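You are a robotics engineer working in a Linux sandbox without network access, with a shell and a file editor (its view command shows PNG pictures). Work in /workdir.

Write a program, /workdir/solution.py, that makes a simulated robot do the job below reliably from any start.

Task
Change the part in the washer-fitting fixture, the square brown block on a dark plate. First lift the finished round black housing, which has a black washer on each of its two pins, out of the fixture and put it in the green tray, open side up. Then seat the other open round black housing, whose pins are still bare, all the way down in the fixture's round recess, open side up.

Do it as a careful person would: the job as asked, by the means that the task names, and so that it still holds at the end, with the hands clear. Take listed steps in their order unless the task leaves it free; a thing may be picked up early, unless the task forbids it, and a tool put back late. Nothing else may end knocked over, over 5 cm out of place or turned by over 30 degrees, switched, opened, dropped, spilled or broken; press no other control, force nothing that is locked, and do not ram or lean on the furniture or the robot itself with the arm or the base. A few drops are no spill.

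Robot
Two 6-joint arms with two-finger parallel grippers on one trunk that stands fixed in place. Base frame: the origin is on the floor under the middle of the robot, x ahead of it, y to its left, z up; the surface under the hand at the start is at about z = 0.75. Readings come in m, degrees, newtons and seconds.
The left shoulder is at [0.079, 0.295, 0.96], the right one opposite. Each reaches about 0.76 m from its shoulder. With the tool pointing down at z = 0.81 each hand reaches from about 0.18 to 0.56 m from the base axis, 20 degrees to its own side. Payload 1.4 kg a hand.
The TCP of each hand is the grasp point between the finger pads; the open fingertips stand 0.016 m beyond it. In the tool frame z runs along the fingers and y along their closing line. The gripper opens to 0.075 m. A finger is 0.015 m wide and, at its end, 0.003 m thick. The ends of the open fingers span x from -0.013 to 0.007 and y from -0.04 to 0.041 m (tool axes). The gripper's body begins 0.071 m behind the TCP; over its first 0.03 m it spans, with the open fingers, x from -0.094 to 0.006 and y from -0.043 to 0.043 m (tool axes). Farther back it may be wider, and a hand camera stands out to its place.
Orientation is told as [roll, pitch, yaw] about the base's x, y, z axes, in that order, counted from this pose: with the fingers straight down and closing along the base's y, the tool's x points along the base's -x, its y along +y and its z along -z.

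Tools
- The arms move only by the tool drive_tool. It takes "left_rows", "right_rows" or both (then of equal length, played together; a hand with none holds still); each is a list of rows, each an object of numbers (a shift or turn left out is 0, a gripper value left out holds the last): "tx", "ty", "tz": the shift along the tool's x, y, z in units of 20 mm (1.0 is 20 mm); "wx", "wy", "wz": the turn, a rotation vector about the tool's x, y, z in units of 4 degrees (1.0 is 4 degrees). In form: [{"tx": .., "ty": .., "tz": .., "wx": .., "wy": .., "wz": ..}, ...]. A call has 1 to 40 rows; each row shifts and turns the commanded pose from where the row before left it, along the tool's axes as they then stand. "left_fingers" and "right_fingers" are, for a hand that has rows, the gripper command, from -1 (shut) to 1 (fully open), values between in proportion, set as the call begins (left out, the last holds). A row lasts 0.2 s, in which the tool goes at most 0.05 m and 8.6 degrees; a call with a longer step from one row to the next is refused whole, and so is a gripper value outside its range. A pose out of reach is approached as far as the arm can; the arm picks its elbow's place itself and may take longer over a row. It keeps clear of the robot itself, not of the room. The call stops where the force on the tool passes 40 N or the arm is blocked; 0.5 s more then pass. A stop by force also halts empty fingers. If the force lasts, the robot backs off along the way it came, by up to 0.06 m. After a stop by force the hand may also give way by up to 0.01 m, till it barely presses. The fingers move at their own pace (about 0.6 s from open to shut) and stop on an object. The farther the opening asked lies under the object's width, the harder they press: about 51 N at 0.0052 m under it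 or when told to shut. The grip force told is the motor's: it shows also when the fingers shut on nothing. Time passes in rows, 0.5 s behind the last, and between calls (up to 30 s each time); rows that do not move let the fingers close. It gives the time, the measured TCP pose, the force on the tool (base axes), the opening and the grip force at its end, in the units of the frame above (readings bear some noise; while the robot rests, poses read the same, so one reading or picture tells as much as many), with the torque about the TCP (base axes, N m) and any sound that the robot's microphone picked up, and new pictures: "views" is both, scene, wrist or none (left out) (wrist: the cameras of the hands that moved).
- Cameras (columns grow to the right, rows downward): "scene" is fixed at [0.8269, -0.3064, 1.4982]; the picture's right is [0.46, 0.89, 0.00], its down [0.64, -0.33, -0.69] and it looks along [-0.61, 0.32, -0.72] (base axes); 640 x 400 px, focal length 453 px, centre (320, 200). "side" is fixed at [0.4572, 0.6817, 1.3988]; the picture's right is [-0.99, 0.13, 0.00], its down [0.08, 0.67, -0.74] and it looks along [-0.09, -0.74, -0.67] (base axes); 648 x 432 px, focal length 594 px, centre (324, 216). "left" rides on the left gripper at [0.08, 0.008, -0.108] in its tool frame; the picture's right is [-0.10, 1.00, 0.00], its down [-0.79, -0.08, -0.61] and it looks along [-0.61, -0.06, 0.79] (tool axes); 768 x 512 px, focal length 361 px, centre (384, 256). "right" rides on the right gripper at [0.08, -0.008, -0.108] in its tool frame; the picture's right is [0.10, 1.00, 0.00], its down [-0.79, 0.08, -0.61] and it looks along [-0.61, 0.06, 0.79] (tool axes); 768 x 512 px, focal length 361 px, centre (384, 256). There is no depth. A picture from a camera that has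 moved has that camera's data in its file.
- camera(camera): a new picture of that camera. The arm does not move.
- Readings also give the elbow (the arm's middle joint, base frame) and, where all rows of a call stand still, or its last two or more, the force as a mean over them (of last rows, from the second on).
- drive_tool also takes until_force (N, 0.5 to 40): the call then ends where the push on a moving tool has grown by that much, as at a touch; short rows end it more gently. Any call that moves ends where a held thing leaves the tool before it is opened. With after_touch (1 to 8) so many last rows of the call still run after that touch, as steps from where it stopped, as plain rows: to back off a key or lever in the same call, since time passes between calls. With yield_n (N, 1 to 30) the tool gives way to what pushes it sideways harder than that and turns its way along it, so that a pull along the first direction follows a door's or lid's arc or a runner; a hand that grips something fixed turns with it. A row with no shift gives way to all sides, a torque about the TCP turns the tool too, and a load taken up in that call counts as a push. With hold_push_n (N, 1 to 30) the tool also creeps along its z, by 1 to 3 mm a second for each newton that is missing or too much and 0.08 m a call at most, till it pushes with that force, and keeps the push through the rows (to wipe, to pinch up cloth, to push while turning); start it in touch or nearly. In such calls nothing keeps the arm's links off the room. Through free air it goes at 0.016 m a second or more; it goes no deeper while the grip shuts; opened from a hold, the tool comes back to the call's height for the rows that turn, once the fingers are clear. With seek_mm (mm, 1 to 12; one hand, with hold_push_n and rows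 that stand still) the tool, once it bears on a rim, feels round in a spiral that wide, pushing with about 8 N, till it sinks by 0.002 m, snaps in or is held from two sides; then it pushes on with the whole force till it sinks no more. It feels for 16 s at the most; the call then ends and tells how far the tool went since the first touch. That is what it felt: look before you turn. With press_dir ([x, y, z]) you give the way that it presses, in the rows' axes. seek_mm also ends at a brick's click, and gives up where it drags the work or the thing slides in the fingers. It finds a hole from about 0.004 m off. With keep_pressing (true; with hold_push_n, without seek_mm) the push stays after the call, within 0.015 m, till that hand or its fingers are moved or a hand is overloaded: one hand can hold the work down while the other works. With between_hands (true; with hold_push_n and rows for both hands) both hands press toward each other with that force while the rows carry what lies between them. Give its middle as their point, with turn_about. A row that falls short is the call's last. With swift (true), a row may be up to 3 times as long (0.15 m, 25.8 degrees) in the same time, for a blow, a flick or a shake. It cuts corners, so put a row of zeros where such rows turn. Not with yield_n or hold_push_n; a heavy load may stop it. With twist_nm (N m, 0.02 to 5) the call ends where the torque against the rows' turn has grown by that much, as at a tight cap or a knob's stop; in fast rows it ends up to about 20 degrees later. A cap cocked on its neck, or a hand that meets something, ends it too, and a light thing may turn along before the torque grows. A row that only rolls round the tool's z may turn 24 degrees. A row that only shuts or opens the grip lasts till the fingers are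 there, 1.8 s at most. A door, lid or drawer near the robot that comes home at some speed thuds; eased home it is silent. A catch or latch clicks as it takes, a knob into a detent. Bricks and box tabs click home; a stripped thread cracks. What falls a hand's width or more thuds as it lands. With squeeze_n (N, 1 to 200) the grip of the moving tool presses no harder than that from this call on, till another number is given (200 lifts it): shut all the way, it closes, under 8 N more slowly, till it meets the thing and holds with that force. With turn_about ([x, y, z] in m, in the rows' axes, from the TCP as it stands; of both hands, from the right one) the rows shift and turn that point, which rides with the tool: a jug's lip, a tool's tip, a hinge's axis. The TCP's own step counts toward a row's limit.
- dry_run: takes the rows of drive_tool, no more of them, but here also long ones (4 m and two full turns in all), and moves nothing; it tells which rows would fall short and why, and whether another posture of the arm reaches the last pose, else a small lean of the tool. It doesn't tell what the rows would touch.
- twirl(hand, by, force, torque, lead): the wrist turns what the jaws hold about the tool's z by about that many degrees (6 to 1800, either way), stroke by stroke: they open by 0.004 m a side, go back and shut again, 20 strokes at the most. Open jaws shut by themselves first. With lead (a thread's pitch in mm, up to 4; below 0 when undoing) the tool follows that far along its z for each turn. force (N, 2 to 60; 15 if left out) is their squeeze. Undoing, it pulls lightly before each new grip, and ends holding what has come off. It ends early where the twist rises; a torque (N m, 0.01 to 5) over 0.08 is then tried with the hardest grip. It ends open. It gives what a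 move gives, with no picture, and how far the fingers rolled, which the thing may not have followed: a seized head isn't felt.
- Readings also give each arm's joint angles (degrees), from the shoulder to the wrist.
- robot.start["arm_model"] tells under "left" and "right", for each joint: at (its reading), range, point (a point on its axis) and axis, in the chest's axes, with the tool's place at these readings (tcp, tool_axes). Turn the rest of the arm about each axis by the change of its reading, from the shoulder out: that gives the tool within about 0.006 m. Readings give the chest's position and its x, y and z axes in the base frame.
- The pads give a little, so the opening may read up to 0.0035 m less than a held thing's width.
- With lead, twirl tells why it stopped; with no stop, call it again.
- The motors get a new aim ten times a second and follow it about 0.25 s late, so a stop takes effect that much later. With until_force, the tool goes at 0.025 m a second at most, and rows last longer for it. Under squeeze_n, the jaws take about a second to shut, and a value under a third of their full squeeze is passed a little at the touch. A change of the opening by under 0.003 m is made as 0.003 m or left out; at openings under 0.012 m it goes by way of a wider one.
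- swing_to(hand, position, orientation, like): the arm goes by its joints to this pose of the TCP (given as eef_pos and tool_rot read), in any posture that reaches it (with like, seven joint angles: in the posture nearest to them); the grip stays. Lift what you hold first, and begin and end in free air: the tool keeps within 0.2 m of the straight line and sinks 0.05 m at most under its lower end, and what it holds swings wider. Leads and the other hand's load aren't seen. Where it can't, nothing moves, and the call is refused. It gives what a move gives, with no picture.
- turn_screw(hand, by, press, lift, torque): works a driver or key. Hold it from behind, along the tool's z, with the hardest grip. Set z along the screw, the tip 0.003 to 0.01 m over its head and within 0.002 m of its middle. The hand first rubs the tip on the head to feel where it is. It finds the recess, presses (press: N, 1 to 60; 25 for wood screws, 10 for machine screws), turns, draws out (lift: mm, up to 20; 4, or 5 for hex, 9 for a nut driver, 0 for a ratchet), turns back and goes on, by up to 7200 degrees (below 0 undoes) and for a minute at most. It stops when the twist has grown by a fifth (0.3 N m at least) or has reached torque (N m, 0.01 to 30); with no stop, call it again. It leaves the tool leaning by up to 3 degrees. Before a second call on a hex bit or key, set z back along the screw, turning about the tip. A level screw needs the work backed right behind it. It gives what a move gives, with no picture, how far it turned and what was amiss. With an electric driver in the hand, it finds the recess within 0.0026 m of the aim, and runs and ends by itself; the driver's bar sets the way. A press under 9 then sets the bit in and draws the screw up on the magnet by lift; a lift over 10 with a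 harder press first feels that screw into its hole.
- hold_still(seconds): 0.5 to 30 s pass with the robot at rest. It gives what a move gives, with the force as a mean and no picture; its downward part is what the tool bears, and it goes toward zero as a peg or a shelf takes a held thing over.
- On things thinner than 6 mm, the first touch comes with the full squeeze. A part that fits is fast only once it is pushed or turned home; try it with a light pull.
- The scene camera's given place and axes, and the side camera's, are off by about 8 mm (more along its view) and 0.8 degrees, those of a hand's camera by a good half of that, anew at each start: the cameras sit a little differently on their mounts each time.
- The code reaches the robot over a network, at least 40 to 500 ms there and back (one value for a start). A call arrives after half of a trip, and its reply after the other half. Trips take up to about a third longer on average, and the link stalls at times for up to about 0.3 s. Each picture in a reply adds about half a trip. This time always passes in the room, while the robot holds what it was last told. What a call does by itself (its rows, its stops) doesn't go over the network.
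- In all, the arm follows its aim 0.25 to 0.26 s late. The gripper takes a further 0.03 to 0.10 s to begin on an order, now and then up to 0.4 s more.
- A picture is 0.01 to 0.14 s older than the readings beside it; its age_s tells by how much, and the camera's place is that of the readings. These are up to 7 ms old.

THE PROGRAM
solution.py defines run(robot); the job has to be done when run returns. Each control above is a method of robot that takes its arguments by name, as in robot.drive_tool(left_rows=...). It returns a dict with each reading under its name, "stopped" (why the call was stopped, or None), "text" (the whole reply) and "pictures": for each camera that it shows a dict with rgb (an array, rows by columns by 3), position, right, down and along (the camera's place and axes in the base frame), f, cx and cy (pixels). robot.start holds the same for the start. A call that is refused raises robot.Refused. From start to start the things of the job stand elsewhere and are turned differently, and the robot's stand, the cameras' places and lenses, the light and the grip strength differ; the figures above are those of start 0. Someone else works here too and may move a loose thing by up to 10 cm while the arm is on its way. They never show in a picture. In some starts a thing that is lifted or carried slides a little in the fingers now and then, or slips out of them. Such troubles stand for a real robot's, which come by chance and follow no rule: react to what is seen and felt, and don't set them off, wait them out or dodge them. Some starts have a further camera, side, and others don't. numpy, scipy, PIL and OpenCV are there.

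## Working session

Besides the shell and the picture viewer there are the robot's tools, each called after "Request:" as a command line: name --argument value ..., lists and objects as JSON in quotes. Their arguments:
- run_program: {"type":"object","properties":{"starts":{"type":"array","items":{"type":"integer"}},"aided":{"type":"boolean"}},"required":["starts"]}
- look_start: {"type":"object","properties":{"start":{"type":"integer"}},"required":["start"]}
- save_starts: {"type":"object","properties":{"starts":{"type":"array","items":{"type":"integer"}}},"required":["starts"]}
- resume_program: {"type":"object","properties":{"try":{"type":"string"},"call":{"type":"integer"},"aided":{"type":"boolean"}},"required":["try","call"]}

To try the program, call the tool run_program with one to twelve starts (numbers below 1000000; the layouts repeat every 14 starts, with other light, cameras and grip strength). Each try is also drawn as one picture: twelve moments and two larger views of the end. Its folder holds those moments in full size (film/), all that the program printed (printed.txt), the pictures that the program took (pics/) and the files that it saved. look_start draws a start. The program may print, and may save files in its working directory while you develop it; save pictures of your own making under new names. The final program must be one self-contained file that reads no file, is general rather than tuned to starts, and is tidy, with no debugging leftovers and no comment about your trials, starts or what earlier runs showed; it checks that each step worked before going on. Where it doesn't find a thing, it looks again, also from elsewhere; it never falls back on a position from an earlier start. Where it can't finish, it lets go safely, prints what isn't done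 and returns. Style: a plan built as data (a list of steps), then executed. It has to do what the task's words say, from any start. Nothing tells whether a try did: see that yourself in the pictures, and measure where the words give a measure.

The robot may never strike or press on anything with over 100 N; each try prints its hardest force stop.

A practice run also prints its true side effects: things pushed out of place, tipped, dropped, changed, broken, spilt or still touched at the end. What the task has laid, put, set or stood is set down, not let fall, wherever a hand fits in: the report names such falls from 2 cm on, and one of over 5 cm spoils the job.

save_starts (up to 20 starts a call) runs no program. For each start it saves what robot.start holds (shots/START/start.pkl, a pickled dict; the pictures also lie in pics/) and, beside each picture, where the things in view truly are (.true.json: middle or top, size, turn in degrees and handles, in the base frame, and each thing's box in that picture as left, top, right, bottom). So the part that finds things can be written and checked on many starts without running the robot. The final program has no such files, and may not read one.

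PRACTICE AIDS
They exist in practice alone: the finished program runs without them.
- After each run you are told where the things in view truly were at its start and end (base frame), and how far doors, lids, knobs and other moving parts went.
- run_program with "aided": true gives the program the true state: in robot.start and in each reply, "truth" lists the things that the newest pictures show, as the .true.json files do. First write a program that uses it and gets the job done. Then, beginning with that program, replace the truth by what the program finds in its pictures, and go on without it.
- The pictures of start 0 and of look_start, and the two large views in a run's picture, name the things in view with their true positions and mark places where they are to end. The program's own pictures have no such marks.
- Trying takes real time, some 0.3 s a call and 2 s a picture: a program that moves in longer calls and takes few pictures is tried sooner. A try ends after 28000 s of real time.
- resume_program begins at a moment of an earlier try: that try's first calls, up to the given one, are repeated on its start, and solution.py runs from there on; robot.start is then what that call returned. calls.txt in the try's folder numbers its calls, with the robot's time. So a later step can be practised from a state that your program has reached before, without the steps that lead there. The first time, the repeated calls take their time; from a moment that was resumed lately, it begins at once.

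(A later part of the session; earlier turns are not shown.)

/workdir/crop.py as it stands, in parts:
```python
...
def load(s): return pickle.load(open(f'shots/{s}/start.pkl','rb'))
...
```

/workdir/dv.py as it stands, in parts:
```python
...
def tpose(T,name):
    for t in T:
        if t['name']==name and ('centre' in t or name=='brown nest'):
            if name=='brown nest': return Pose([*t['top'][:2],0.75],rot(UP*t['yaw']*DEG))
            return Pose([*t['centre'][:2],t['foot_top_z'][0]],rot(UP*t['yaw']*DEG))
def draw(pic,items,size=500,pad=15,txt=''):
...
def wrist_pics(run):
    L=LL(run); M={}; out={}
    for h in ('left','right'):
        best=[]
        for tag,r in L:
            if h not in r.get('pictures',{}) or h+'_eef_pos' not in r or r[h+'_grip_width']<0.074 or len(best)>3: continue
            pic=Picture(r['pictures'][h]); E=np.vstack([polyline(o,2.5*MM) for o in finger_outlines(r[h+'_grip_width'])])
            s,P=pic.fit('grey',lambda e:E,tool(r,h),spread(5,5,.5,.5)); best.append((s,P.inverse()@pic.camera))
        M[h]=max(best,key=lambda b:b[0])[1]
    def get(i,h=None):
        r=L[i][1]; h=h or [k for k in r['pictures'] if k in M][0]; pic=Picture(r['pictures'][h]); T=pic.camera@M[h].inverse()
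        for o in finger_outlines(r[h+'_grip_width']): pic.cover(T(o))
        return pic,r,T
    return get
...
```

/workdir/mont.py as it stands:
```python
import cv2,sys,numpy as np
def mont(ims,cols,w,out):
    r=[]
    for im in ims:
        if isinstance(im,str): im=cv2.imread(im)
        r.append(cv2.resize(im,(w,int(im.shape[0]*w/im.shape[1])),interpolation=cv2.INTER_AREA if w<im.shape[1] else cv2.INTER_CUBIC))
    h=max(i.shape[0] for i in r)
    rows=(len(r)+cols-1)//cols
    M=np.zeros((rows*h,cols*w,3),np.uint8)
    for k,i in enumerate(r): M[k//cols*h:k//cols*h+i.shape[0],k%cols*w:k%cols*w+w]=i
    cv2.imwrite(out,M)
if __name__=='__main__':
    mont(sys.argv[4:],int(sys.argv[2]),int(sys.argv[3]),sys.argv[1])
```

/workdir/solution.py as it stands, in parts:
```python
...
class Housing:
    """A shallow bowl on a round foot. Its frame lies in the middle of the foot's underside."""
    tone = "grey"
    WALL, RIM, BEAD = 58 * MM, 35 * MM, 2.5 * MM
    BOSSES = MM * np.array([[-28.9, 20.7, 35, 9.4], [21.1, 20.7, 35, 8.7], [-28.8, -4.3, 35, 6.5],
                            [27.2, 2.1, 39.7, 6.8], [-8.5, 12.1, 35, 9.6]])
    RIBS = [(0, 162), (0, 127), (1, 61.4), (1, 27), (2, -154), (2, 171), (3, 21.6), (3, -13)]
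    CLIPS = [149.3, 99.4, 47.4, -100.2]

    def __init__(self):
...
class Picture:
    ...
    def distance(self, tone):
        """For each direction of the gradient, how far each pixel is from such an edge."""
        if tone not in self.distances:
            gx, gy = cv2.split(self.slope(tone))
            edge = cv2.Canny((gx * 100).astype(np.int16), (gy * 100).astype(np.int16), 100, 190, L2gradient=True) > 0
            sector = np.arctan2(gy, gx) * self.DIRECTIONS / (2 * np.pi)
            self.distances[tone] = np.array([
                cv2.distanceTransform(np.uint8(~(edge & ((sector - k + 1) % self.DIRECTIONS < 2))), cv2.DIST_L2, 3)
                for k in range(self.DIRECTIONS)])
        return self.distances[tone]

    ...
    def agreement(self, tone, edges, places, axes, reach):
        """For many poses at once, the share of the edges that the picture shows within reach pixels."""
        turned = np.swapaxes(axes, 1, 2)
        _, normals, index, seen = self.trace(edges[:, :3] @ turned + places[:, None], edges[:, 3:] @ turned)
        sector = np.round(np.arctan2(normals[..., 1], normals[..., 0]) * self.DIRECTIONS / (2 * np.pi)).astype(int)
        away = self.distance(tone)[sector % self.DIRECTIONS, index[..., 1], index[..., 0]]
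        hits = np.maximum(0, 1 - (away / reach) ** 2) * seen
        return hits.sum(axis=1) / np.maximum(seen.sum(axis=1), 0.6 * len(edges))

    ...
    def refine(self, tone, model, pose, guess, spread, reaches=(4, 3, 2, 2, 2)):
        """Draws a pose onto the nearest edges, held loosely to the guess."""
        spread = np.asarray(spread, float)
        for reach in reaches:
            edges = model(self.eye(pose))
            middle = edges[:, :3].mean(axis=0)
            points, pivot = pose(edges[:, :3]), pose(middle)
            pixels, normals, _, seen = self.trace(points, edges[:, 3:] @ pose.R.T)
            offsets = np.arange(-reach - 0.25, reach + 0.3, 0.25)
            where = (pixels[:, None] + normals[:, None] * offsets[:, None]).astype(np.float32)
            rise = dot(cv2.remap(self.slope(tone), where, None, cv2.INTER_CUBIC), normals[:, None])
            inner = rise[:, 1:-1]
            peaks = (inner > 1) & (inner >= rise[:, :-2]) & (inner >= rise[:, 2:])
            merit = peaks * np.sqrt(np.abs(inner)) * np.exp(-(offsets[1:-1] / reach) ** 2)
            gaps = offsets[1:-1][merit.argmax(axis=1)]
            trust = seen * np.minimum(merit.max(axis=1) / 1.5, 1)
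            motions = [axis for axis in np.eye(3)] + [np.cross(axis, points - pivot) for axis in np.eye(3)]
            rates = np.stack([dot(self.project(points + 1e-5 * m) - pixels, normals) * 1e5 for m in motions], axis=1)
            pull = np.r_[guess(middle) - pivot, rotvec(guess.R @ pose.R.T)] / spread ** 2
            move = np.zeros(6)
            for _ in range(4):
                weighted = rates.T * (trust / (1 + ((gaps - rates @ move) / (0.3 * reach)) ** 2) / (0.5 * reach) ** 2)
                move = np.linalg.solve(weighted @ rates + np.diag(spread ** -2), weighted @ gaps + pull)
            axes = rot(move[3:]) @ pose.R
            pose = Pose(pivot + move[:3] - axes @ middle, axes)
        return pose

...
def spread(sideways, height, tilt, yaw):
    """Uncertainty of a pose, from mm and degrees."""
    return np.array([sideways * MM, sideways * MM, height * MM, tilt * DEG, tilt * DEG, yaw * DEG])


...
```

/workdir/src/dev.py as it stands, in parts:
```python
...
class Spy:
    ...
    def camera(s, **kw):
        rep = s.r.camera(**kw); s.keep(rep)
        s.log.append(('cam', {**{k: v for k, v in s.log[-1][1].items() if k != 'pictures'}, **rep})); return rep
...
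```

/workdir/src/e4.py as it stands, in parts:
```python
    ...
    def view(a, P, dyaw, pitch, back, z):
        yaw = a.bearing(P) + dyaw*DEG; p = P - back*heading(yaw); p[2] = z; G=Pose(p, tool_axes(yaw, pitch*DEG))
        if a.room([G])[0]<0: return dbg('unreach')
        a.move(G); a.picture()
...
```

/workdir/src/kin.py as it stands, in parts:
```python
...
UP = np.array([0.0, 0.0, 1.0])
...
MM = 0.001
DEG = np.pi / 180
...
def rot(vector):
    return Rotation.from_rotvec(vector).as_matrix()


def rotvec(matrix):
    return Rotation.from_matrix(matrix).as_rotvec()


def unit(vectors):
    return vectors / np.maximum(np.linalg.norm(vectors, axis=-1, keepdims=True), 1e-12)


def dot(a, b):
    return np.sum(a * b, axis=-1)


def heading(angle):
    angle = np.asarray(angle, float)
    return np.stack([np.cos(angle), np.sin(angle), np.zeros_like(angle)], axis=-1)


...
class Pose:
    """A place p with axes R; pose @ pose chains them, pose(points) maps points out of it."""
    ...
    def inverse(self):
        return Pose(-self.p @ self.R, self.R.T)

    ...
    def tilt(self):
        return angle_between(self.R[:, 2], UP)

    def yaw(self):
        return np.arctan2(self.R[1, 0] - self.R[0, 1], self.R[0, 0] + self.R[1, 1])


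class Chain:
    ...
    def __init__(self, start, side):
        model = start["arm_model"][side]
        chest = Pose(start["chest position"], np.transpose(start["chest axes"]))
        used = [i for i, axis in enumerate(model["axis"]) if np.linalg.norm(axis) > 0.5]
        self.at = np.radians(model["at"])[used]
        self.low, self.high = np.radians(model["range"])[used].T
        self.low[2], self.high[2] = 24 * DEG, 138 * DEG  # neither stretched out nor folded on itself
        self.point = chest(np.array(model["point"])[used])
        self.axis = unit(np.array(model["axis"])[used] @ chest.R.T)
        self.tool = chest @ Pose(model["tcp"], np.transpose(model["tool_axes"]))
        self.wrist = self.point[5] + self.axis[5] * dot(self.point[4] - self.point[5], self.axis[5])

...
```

View /workdir/v/a.png

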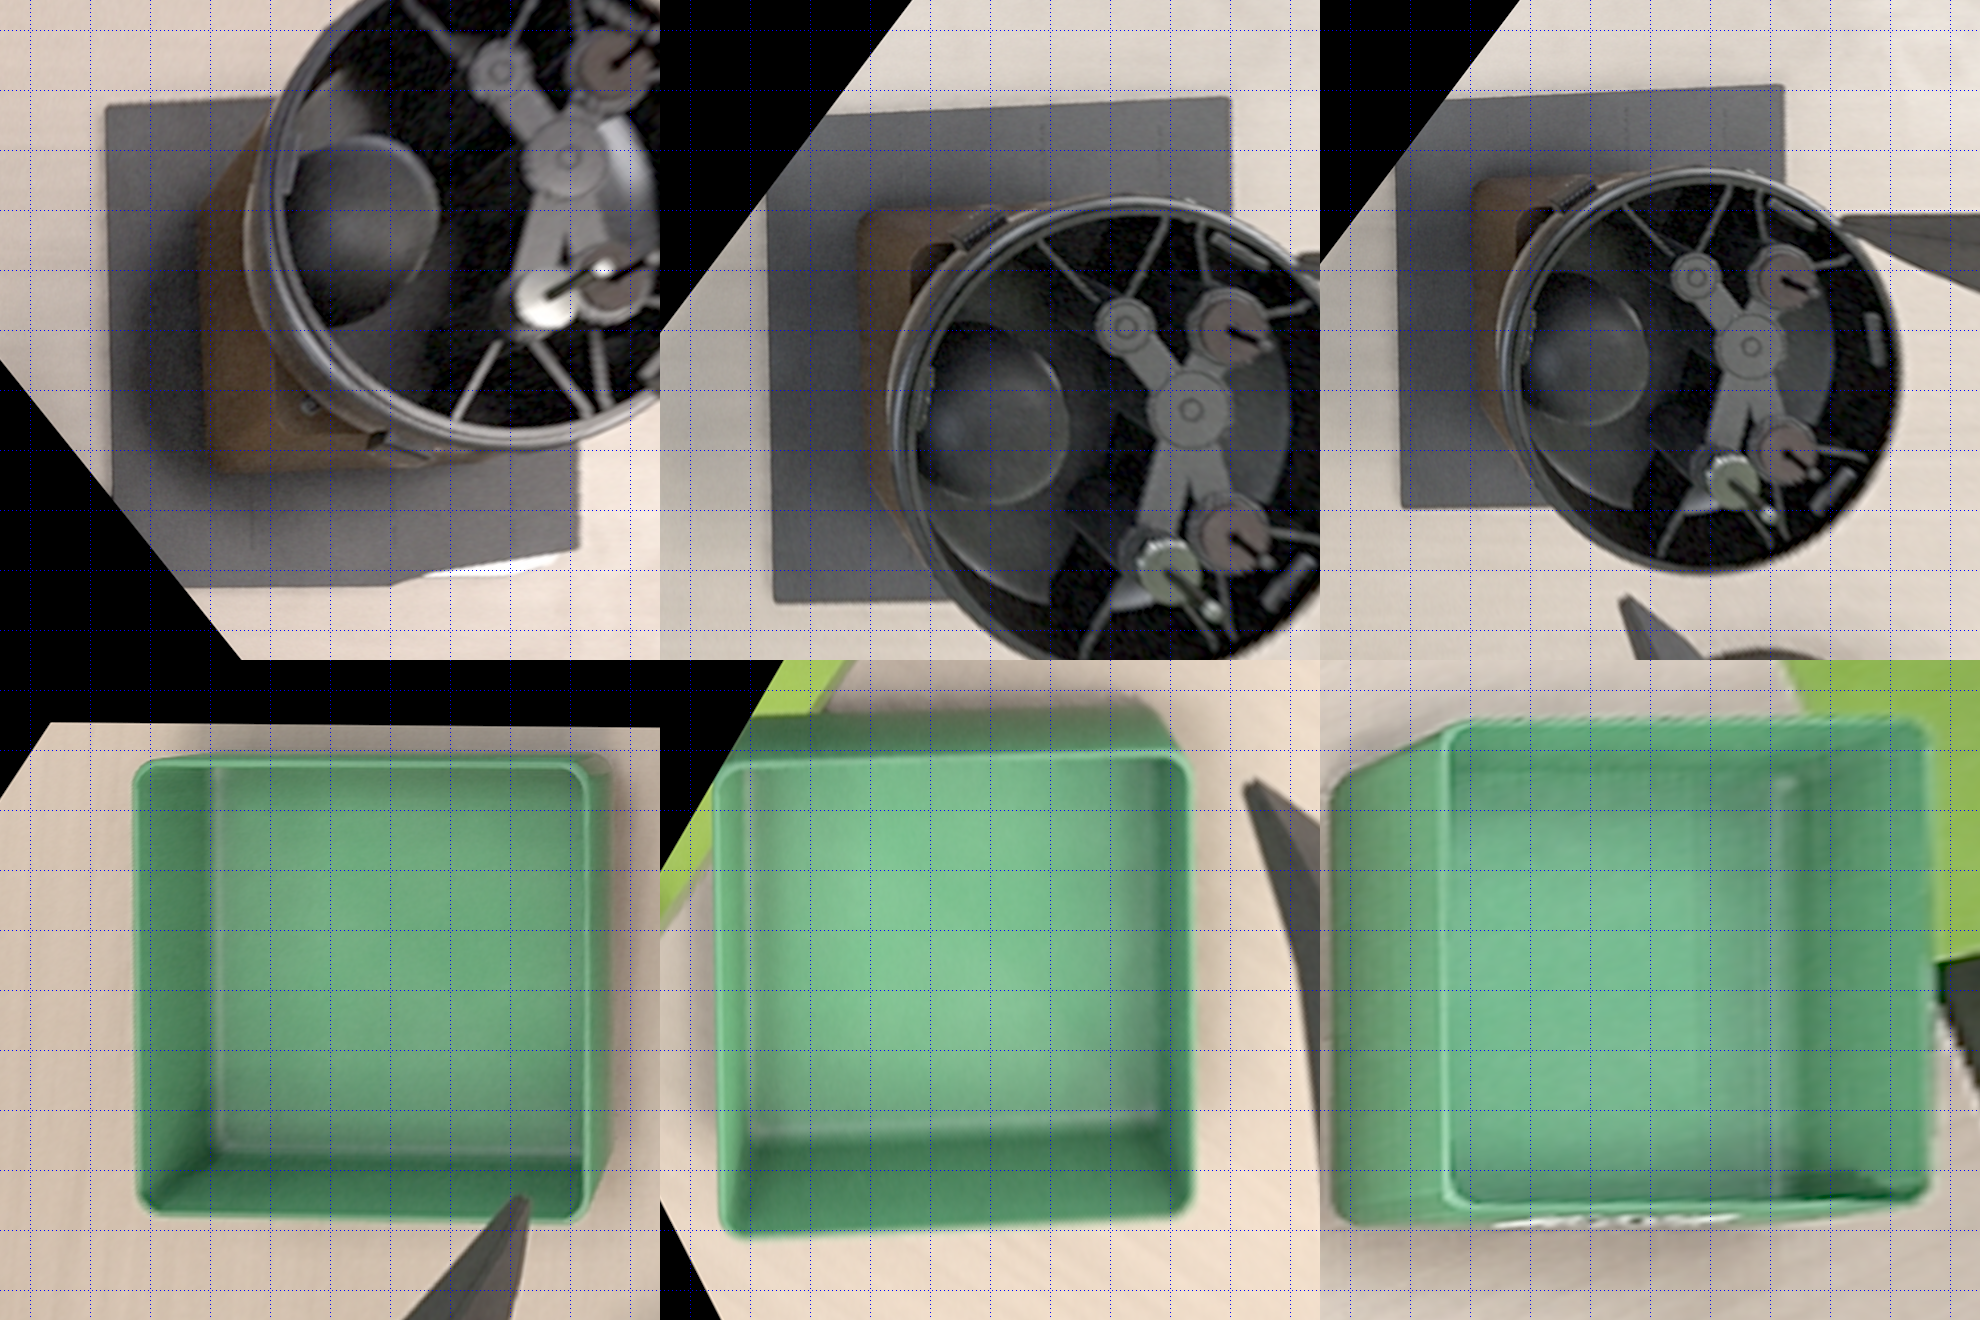

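```bash
cd /workdir; cat > src/vis.py <<'E'


# ---------------------------------------------------------------- what the things look like
# An edge is a row of point, direction and tone. Seen from above, the tone is lower on its left.

GREY, WARMTH = 0, 1


def edges_of(points, directions, tone=GREY):
    return np.column_stack([points, directions, np.full(len(points), tone)])


def flipped(edges):
    return edges * [1, 1, 1, -1, -1, -1, 1]


def polyline(corners, step, tone=GREY):
    parts = []
    for a, b in zip(corners, corners[1:]):
        count = max(1, round(np.linalg.norm(b - a) / step))
        points = a + np.outer((np.arange(count) + 0.5) / count, b - a)
        parts.append(edges_of(points, np.tile(unit(b - a), (count, 1)), tone))
    return np.vstack(parts)


def circle(centre, radius, count):
    outward = heading(np.arange(count) * 2 * np.pi / count)
    return edges_of(centre + radius * outward, np.cross(UP, outward))


def bright_bar(a, b, width):
    side = unit(np.cross(UP, b - a)) * width / 2
    return np.vstack([polyline([a + side, b + side], 4 * MM), polyline([b - side, a - side], 4 * MM)])


def rounded_rectangle(length, width, radius):
    inner = np.array([length / 2 - radius, width / 2 - radius, 0])
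    corners = [inner * np.sign(heading((quarter + 45) * DEG)) + radius * heading((quarter + angle) * DEG)
               for quarter in (0, 90, 180, 270) for angle in (0, 30, 60, 90)]
    return polyline(corners + corners[:1], 5 * MM, WARMTH)


def prism_outline(base, height, eye):
    """The silhouette of an upright prism as it appears from eye."""
    facing = dot(np.cross(base[:, 3:6], UP), eye - base[:, :3]) > 0
    parts = [base + np.outer(~facing, [0, 0, height, 0, 0, 0, 0])]
    for i in np.flatnonzero(facing != np.roll(facing, 1)):
        ends = [base[i, :3], base[i, :3] + height * UP]
        parts.append(polyline(ends[::-1] if facing[i] else ends, 7 * MM, base[i, 6]))
    return np.vstack(parts)


class Housing:
    """A shallow bowl on a round foot. Its frame lies in the middle of the foot's underside."""
    RIM = MM * np.array([55.5, 35.0])  # inner edge: radius, height
    BEAD = MM * np.array([58.5, 32.0, 2.0])  # outer bead: radius, height, half thickness
    BOSSES = MM * np.array([[-28.9, 20.7, 35, 9.4], [21.1, 20.7, 35, 8.7], [-28.8, -4.3, 35, 6.5],
                            [27.2, 2.1, 39.7, 6.8], [-8.5, 12.1, 35, 9.6]])  # middle of the top, radius
    RIBS = [(0, 162), (0, 127), (1, 61.4), (1, 27), (2, -154), (2, 171), (3, 21.6), (3, -13)]  # boss, bearing
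    CLIPS = [149.3, 99.4, 47.4, -100.2]
    X = MM * np.array([32, 32, 53.4, 32.2])

    def __init__(self):
        parts = [flipped(circle(boss[:3], boss[3], 14)) for boss in self.BOSSES]
        for index, bearing in self.RIBS:
            boss, end = self.BOSSES[index], 55.4 * MM * heading(bearing * DEG) + self.X[0] * UP
            begin = np.r_[boss[:2], self.X[1]]
            along = unit(end - begin)
            parts.append(bright_bar(begin + (boss[3] + 2 * MM) * along, end - 4 * MM * along, 1.4 * MM))
        for bearing in self.CLIPS:
            middle, along = self.X[2] * heading(bearing * DEG) + self.X[3] * UP, heading((bearing + 90) * DEG)
            parts.append(bright_bar(middle - 6 * MM * along, middle + 6 * MM * along, 2.4 * MM))
        self.inside = np.vstack(parts)
        self.hull = np.vstack([circle(height * MM * UP, radius * MM, 24)[:, :3]
                               for radius, height in ((40, 0), (56, 16), (62, 25), (62, 36), (30, 50))])

    def rim(self, eye, count=60):
        bead = circle(self.BEAD[1] * UP, self.BEAD[0], count)
        outward = unit(np.cross(bead[:, 3:6], eye - bead[:, :3]))
        bead[:, :3] += self.BEAD[2] * outward
        return np.vstack([bead[outward[:, 2] > -0.55], circle(self.RIM[1] * UP, self.RIM[0], count)])

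    def edges(self, eye):
        return np.vstack([self.rim(eye, 90), self.inside])


class Fixture:
    """The brown block on its plate. Its frame lies on the bench under the middle of the recess."""
    PLATE = MM * np.array([[83, -76, 2], [82, 80, 2], [-76, 73, 2], [-73, -88, 2], [20, -88, 2]])
    X = MM * np.array([100, 98, 8, 2, 35, 30, 0, 0, 2])
    SEAT, TOP = 25 * MM, 37 * MM

    def __init__(self):
        self.plate = polyline(np.c_[self.PLATE[:, :2], np.full(5, self.X[8])], 5 * MM)
        self.block = rounded_rectangle(*self.X[:3]); R = rot(UP * self.X[5])
        self.block[:, :3] = self.block[:, :3] @ R.T + [self.X[6], self.X[7], self.X[3]]; self.block[:, 3:6] = self.block[:, 3:6] @ R.T

    def edges(self, eye):
        points = self.plate[:, :3]
        sight = points + np.multiply.outer(np.linspace(0, self.TOP / eye[2], 8), eye - points)
        in_view = np.abs(sight[..., :2]).max(axis=2).min(axis=0) > 52 * MM
        return np.vstack([self.plate[in_view], flipped(prism_outline(self.block, self.X[4], eye))])


class Tray:
    """The green tray. Its frame lies on the bench under its middle."""
    SEAT, TOP, WIDTH = 4 * MM, 40 * MM, 160 * MM
    X = MM * np.array([11, 40])

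    def __init__(self):
        self.base = rounded_rectangle(self.WIDTH, self.WIDTH, self.X[0])

    def edges(self, eye):
        return prism_outline(self.base, self.X[1], eye)


HOUSING, FIXTURE, TRAY = Housing(), Fixture(), Tray()

FINGER = MM * np.array([[-35.6, 0, -27.1], [-27.8, 0, -14.8], [-14.7, 0, 5.3], [-5, 0, 15.3], [0, 0, 16.3],
                        [6.5, 0, 16], [6.5, 2.7, 16], [6.5, 4.6, 5.7], [6.5, 8.1, -11.7],
                        [6.5, 21.5, -43.8], [6.5, 24.4, -55.7]])
PALM = MM * np.array([[7, -75, -53], [7, 75, -53], [7, 75, -110], [7, -75, -110]])


def finger_outlines(opening):
    one = FINGER + [0, opening / 2, 0]
    return one[::-1], one * [1, -1, 1]


# ---------------------------------------------------------------- pictures

def doubt(sideways, height, tilt, yaw):
    """How far off a pose may be, from mm and degrees."""
    return np.array([sideways * MM, sideways * MM, height * MM, tilt * DEG, tilt * DEG, yaw * DEG])


def stated_camera(shot):
    axes = np.transpose([shot["right"], shot["down"], shot["along"]])
    return Pose(shot["position"], Rotation.from_matrix(axes).as_matrix())


class Picture:
    """A picture with its camera's pose, to which edge models are fitted."""
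    SECTORS = 12

    def __init__(self, shot, camera=None):
        self.rgb = np.asarray(shot["rgb"], np.float32)
        self.camera = camera or stated_camera(shot)
        self.focal, self.centre = shot["f"], np.array([shot["cx"], shot["cy"]]) - 0.5
        self.clear = np.zeros(self.rgb.shape[:2], np.uint8)
        self.clear[3:-3, 3:-3] = 1
        red, green, blue = cv2.split(cv2.GaussianBlur(self.rgb, (0, 0), 0.8))
        warmth = np.log((red + 15) / np.sqrt((green + 15) * (blue + 15)))
        tones = 7 * np.sqrt((red + green + blue) / 3 + 8), 30 * cv2.GaussianBlur(warmth, (0, 0), 0.7)
        self.slopes = [np.dstack([cv2.Sobel(tone, -1, 1, 0), cv2.Sobel(tone, -1, 0, 1)]) / 8 for tone in tones]
        self.distances = np.array([self.edge_distances(slope) for slope in self.slopes])

    def edge_distances(self, slope):
        """For each direction of the gradient, how far each pixel is from such an edge."""
        across, down = cv2.split((slope * 100).astype(np.int16))
        rows, columns = np.nonzero(cv2.Canny(across, down, 100, 190, L2gradient=True))
        sector = np.arctan2(down[rows, columns], across[rows, columns]) * self.SECTORS / (2 * np.pi)
        blank = np.ones((self.SECTORS, *across.shape), np.uint8)
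        for nearest in (np.floor(sector), np.ceil(sector)):
            blank[nearest.astype(int) % self.SECTORS, rows, columns] = 0
        return [cv2.distanceTransform(each, cv2.DIST_L2, 3) for each in blank]

    def project(self, points):
        local = (points - self.camera.p) @ self.camera.R
        return self.focal * local[..., :2] / np.maximum(local[..., 2:], 5 * MM) + self.centre

    def without(self, *bodies):
        """The same picture with the convex hulls of these sets of points left out."""
        other = copy.copy(self)
        other.clear = self.clear.copy()
        for points in bodies:
            outline = cv2.convexHull(np.round(self.project(points)).astype(np.int32))
            cv2.fillConvexPoly(other.clear, outline, 0)
            cv2.polylines(other.clear, [outline], True, 0, 7)
        return other

    def eye(self, pose):
        return pose.inverse()(self.camera.p)

    def trace(self, points, directions):
        """Edges as pixels, with their normals and whether they are in plain view."""
        pixels = self.project(points)
        along = unit(self.project(points + MM * directions) - pixels)
        index = np.clip(np.round(pixels), 0, np.array(self.clear.shape[::-1]) - 1).astype(int)
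        return pixels, along[..., ::-1] * [-1, 1], index, self.clear[index[..., 1], index[..., 0]] > 0

    def agreement(self, edges, places, axes, reach, least_seen=0.6):
        """For many poses at once, the share of the edges that the picture shows within reach pixels."""
        turned = np.swapaxes(axes, 1, 2)
        _, normals, index, seen = self.trace(edges[:, :3] @ turned + places[:, None], edges[:, 3:6] @ turned)
        sector = np.round(np.arctan2(normals[..., 1], normals[..., 0]) * self.SECTORS / (2 * np.pi)).astype(int)
        away = self.distances[edges[:, 6].astype(int), sector % self.SECTORS, index[..., 1], index[..., 0]]
        hits = np.maximum(0, 1 - (np.minimum(away, reach) / reach) ** 2) * seen
        return hits.sum(axis=1) / np.maximum(seen.sum(axis=1), least_seen * len(edges))

    def score(self, edges, pose, least_seen=0.6):
        return self.agreement(edges, pose.p[None], pose.R[None], 2.5, least_seen)[0]

    def search(self, model, guess, spread, keep=4):
        """The best few poses round a guess, by ever finer random search."""
        edges = model(self.eye(guess))
        middle = edges[:, :3].mean(axis=0)
        pixel = np.linalg.norm(guess(middle) - self.camera.p) / self.focal
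        lever = np.repeat([1, np.linalg.norm(edges[:, :3] - middle, axis=1).mean()], 3)
        chance = np.random.default_rng(0)
        moves = chance.normal(size=(2500, 6)) * spread
        moves[0] = 0
        for reach in np.geomspace(np.clip(4 * MM / pixel, 4, 12), 2.5, 6):
            axes = rot(moves[:, 3:]) @ guess.R
            places = guess(middle) + moves[:, :3] - axes @ middle
            merit = self.agreement(edges, places, axes, reach) - 0.004 * np.sum((moves / spread) ** 2, axis=1)
            best = []
            while len(best) < 24:
                best.append(np.argmax(merit))
                merit[np.linalg.norm((moves - moves[best[-1]]) * lever, axis=1) < reach * pixel] -= 1
            scatter = chance.normal(size=(40, 24, 6)) * np.minimum(0.6 * spread, 0.7 * reach * pixel / lever)
            scatter[0] = 0
            moves = (moves[best] + scatter).reshape(-1, 6)
        return [Pose(places[i], axes[i]) for i in best[:keep]]

    def refine(self, model, pose, guess, spread):
        """Draws a pose onto the nearest edges, held loosely to the guess."""
        for reach in (5, 4, 3, 2, 2, 2):
            edges = model(self.eye(pose))
            middle = edges[:, :3].mean(axis=0)
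            points, pivot = pose(edges[:, :3]), pose(middle)
            pixels, normals, _, seen = self.trace(points, edges[:, 3:6] @ pose.R.T)
            gaps, trust = self.nearest_edges(pixels, normals, edges[:, 6].astype(int), reach)
            motions = [*np.eye(3), *(np.cross(axis, points - pivot) for axis in np.eye(3))]
            rates = np.stack([dot(self.project(points + 1e-5 * m) - pixels, normals) * 1e5 for m in motions], axis=1)
            pull = np.r_[guess(middle) - pivot, rotvec(guess.R @ pose.R.T)] / spread ** 2
            move = np.zeros(6)
            for _ in range(4):
                weights = seen * trust / (1 + ((gaps - rates @ move) / (0.3 * reach)) ** 2) / (0.5 * reach) ** 2
                move = np.linalg.solve((rates.T * weights) @ rates + np.diag(spread ** -2),
                                       (rates.T * weights) @ gaps + pull)
            axes = rot(move[3:]) @ pose.R
            pose = Pose(pivot + move[:3] - axes @ middle, axes)
        return pose

    def nearest_edges(self, pixels, normals, tones, reach):
        """How far along each normal the best edge lies, and how clear it is."""
        offsets = np.arange(-reach - 0.25, reach + 0.3, 0.25)
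        where = (pixels[:, None] + normals[:, None] * offsets[:, None]).astype(np.float32)
        slopes = np.array([cv2.remap(slope, where, None, cv2.INTER_CUBIC) for slope in self.slopes])
        rise = dot(slopes[tones, np.arange(len(tones))], normals[:, None])
        inner = rise[:, 1:-1]
        peaks = (inner > 1) & (inner >= rise[:, :-2]) & (inner >= rise[:, 2:])
        merit = peaks * np.sqrt(np.abs(inner)) * np.exp(-(offsets[1:-1] / reach) ** 2)
        return offsets[1:-1][merit.argmax(axis=1)], np.minimum(merit.max(axis=1) / 1.5, 1)

    def fit(self, model, guess, spread, least_seen=0.6):
        poses = [self.refine(model, pose, guess, spread) for pose in self.search(model, guess, spread)]
        return best_of(Sighting(self.score(model(self.eye(pose)), pose, least_seen), pose) for pose in poses)

    def fit_housing(self, guess, spread):
        """Fits the rim, finds how the bosses and ribs are turned, then fits all of it."""
        round_spread, full_spread = np.r_[spread[:5], 1e-4], np.r_[spread[:5], 0.2]
        poses = [self.refine(HOUSING.edges, guess, guess, full_spread)]
        for pose in self.search(HOUSING.rim, guess, round_spread, keep=6):
            pose = self.refine(HOUSING.rim, pose, guess, round_spread)
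            spins = rot(np.outer(np.arange(0, 360, 1.5) * DEG, UP))
            merit = self.agreement(HOUSING.inside, np.tile(pose.p, (len(spins), 1)), pose.R @ spins, 3.0)
            spin = Pose(R=spins[np.argmax(merit)])
            poses.append(self.refine(HOUSING.edges, pose @ spin, guess @ spin, full_spread))
        return best_of(Sighting(self.score(HOUSING.edges(self.eye(pose)), pose), pose) for pose in poses)


Sighting = namedtuple("Sighting", "score pose")


def best_of(sightings):
    return max(sightings, key=lambda each: each.score, default=Sighting(0.0, None))
E
sed -i '1i import copy\nfrom collections import namedtuple\n' src/kin.py
sed -i "s/pic.fit('grey',lambda e:E,tool(r,h),spread(/pic.fit(lambda e:E,tool(r,h),doubt(/; s/for o in finger_outlines(r\[h+'_grip_width'\]): pic.cover(T(o))/pic=pic.without(T(PALM),*[T(o) for o in finger_outlines(r[h+'_grip_width'])])/" dv.py
cat > ba2.py <<'E'
from dv import *
from scipy.optimize import least_squares
D=[]
def add(pic,kind,P):
    pic.distances=None; D.append([pic,kind,P])
for run,ids,name in (('002_start0',(1,3,4,5,6,7),'e'),('003_start6',(3,4,5,8,10,11),'f'),('003_start7',(3,4,5,8,10,11),'f'),('003_start7',(1,),'e'),('006_start10',(2,57,62,73,75,79,81,83,90,92,101),'e'),('006_start10',(4,7,9),'f'),('004_start10',(3,4),'f')):
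    g=wrist_pics(run)
    for i in ids:
        pic,r,T=g(i); G=tpose(r['truth'],'empty round housing' if name=='e' else 'fully fitted round housing')
        s,P=pic.fit_housing(G,doubt(12,8,4,1)); o=[s]
        if s>0.55: add(pic,'h',P)
        if name=='f' and s>0.55:
            p2=pic.without(P(HOUSING.hull)); s2,F=p2.fit(FIXTURE.edges,P@Pose([0,0,-0.025],rot(UP*90*DEG)),doubt(3,3,1,1),0.3); add(p2,'f',F); o+=[s2]
        print(i,np.array(o)*100,end=' ')
g=wrist_pics('006_start10')
for i in (36,38,40,42,44,48,50):
    pic,r,T=g(i); s,F=pic.fit(FIXTURE.edges,Pose([0.47,0.07,0.75]),doubt(12,8,4,2)); add(pic,'F',F); print(i,'%.2f'%s,end=' ')
pickle.dump([(p.__dict__,k,(P.p,P.R)) for p,k,P in D],open('/tmp/ba.pkl','wb'))
E
python3 ba2.py
cat > ba3.py <<'E'
from dv import *
D=[]
for d,k,P in pickle.load(open('/tmp/ba.pkl','rb')):
    p=Picture.__new__(Picture); p.__dict__=d; D.append([p,k,Pose(*P)])
def joint(items,build,x,sig,iters=(4,3,3,2,2,2,2)):
    x0=x.copy()
    for reach in iters:
        ms=[build(x)]+[build(x+1e-3*e) for e in np.eye(len(x))]; H=np.diag(sig**-2.); b=(x0-x)/sig**2; allg=[]
        for it in items:
            pic=it[0]; P=it[2]=pic.refine(lambda e:ms[0](e,it[1]),it[2],it[2],doubt(5,5,2,2)); eye=pic.eye(P); E=ms[0](eye,it[1])
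            pts=P(E[:,:3]); px,n,_,seen=pic.trace(pts,E[:,3:6]@P.R.T); g,t=pic.nearest_edges(px,n,E[:,6].astype(int),reach)
            w=seen*t/(1+(g/(0.4*reach))**2); allg+=list(g[seen*t>0.5])
            A=np.stack([dot(pic.project(pts+1e-5*m)-px,n)*1e5 for m in [*np.eye(3),*(np.cross(a,pts-P.p) for a in np.eye(3))]],1)
            Es=[m(eye,it[1]) for m in ms[1:]]
            if any(len(e)!=len(E) for e in Es): continue
            B=np.clip(np.stack([dot(pic.project(P(e[:,:3]))-px,n)*1e3 for e in Es],1),-10,10)
            S=(B.T*w)@A@np.linalg.inv((A.T*w)@A+np.diag(doubt(20,20,10,10)**-2))
            H+=(B.T*w)@B-S@((A.T*w)@B); b+=(B.T*w)@g-S@((A.T*w)@g)
        x=x+np.linalg.solve(H,b); print('%.2f'%np.mean(np.abs(allg)),end=' ')
    return x
def bh(x):
    class H(Housing):
        RIM=x[:2]*MM; BEAD=x[2:5]*MM; BOSSES=x[5:25].reshape(5,4)*MM; X=x[25:29]*MM; RIBS=[(i,a) for (i,_),a in zip(Housing.RIBS,x[29:37])]; CLIPS=x[37:]
    h=H(); return lambda e,k:h.edges(e)
x=np.r_[Housing.RIM/MM,Housing.BEAD/MM,Housing.BOSSES.ravel()/MM,Housing.X/MM,[a for _,a in Housing.RIBS],Housing.CLIPS]; sig=np.ones(len(x)); sig[[5,9]]=0.02; sig[[7,11]]=0.02
x=joint([d for d in D if d[1]=='h'],bh,x,sig); print('\nRIM',x[:2],'BEAD',x[2:5],'BOSSES',x[5:25].reshape(5,4).round(1).tolist(),'X',x[25:29],'ribs',x[29:37],x[37:])
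def bf(x):
    class F(Fixture):
        PLATE=x[:10].reshape(5,2)*MM; X=x[10:19]*MM
    f=F(); y=x[19:]*MM
    def m(e,k):
        if k=='f': return f.edges(e)
        c=flipped(circle(y[1]*UP,y[0],60)); c=c[dot(c[:,:3]*[1,1,0],unit(e*[1,1,0]))<-0.005]
        return np.vstack([f.edges(e),c]+[flipped(circle(np.r_[p,y[2]],0.003,8)) for p in y[3:].reshape(4,2)])
    return m
x=np.r_[Fixture.PLATE[:,:2].ravel()/MM,Fixture.X/MM,40,25,37,41,43,-43,40,-41,-43,43,-40]; sig=np.full(len(x),3.); sig[15]=20; sig[[0,4,3,7]]=0.05; x[[0,4,3,7]]=84,-78,82,-90; sig[20]=0.02
it=[d for d in D if d[1]!='h']
x=joint(it,bf,x,sig,(9,8,7,6,5,4,3,3,2,2,2)); print('\nPLATE',x[:10].reshape(5,2).round(1).tolist(),'X',x[10:19],'recess',x[19:])
for a,b in zip(D,D[1:]):
    if b[1]=='f': r=b[2].inverse()@a[2]; print(r.p*1000,'%.1f %.1f'%(r.tilt()/DEG,r.yaw()/DEG),end=' | ')
m=bf(x); mont([draw(d[0],[(lambda e:m(e,d[1]),d[2])],600) for d in (it[-7],it[-4],it[-2])],3,600,'v/a.png')
E
python3 ba3.py
```

```text
1 [84.1] 3 [86.3] 4 [88.6] 5 [86.1] 6 [80.7] 7 [82.4] Traceback (most recent call last):
  File "/workdir/ba2.py", line 13, in <module>
    p2=pic.without(P(HOUSING.hull)); s2,F=p2.fit(FIXTURE.edges,P@Pose([0,0,-0.025],rot(UP*90*DEG)),doubt(3,3,1,1),0.3); add(p2,'f',F); o+=[s2]
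                                          ~~~~~~^^^^^^^^^^^^^^^^^^^^^^^^^^^^^^^^^^^^^^^^^^^^^^^^^^^^^^^^^^^^^^^^^^^^^^
  File "<string>", line 258, in fit
  File "<string>", line 216, in search
  File "<string>", line 197, in agreement
TypeError: 'NoneType' object is not subscriptable
Traceback (most recent call last):
  File "/workdir/ba3.py", line 3, in <module>
    for d,k,P in pickle.load(open('/tmp/ba.pkl','rb')):
                             ~~~~^^^^^^^^^^^^^^^^^^^^
FileNotFoundError: [Errno 2] No such file or directory: '/tmp/ba.pkl'
```

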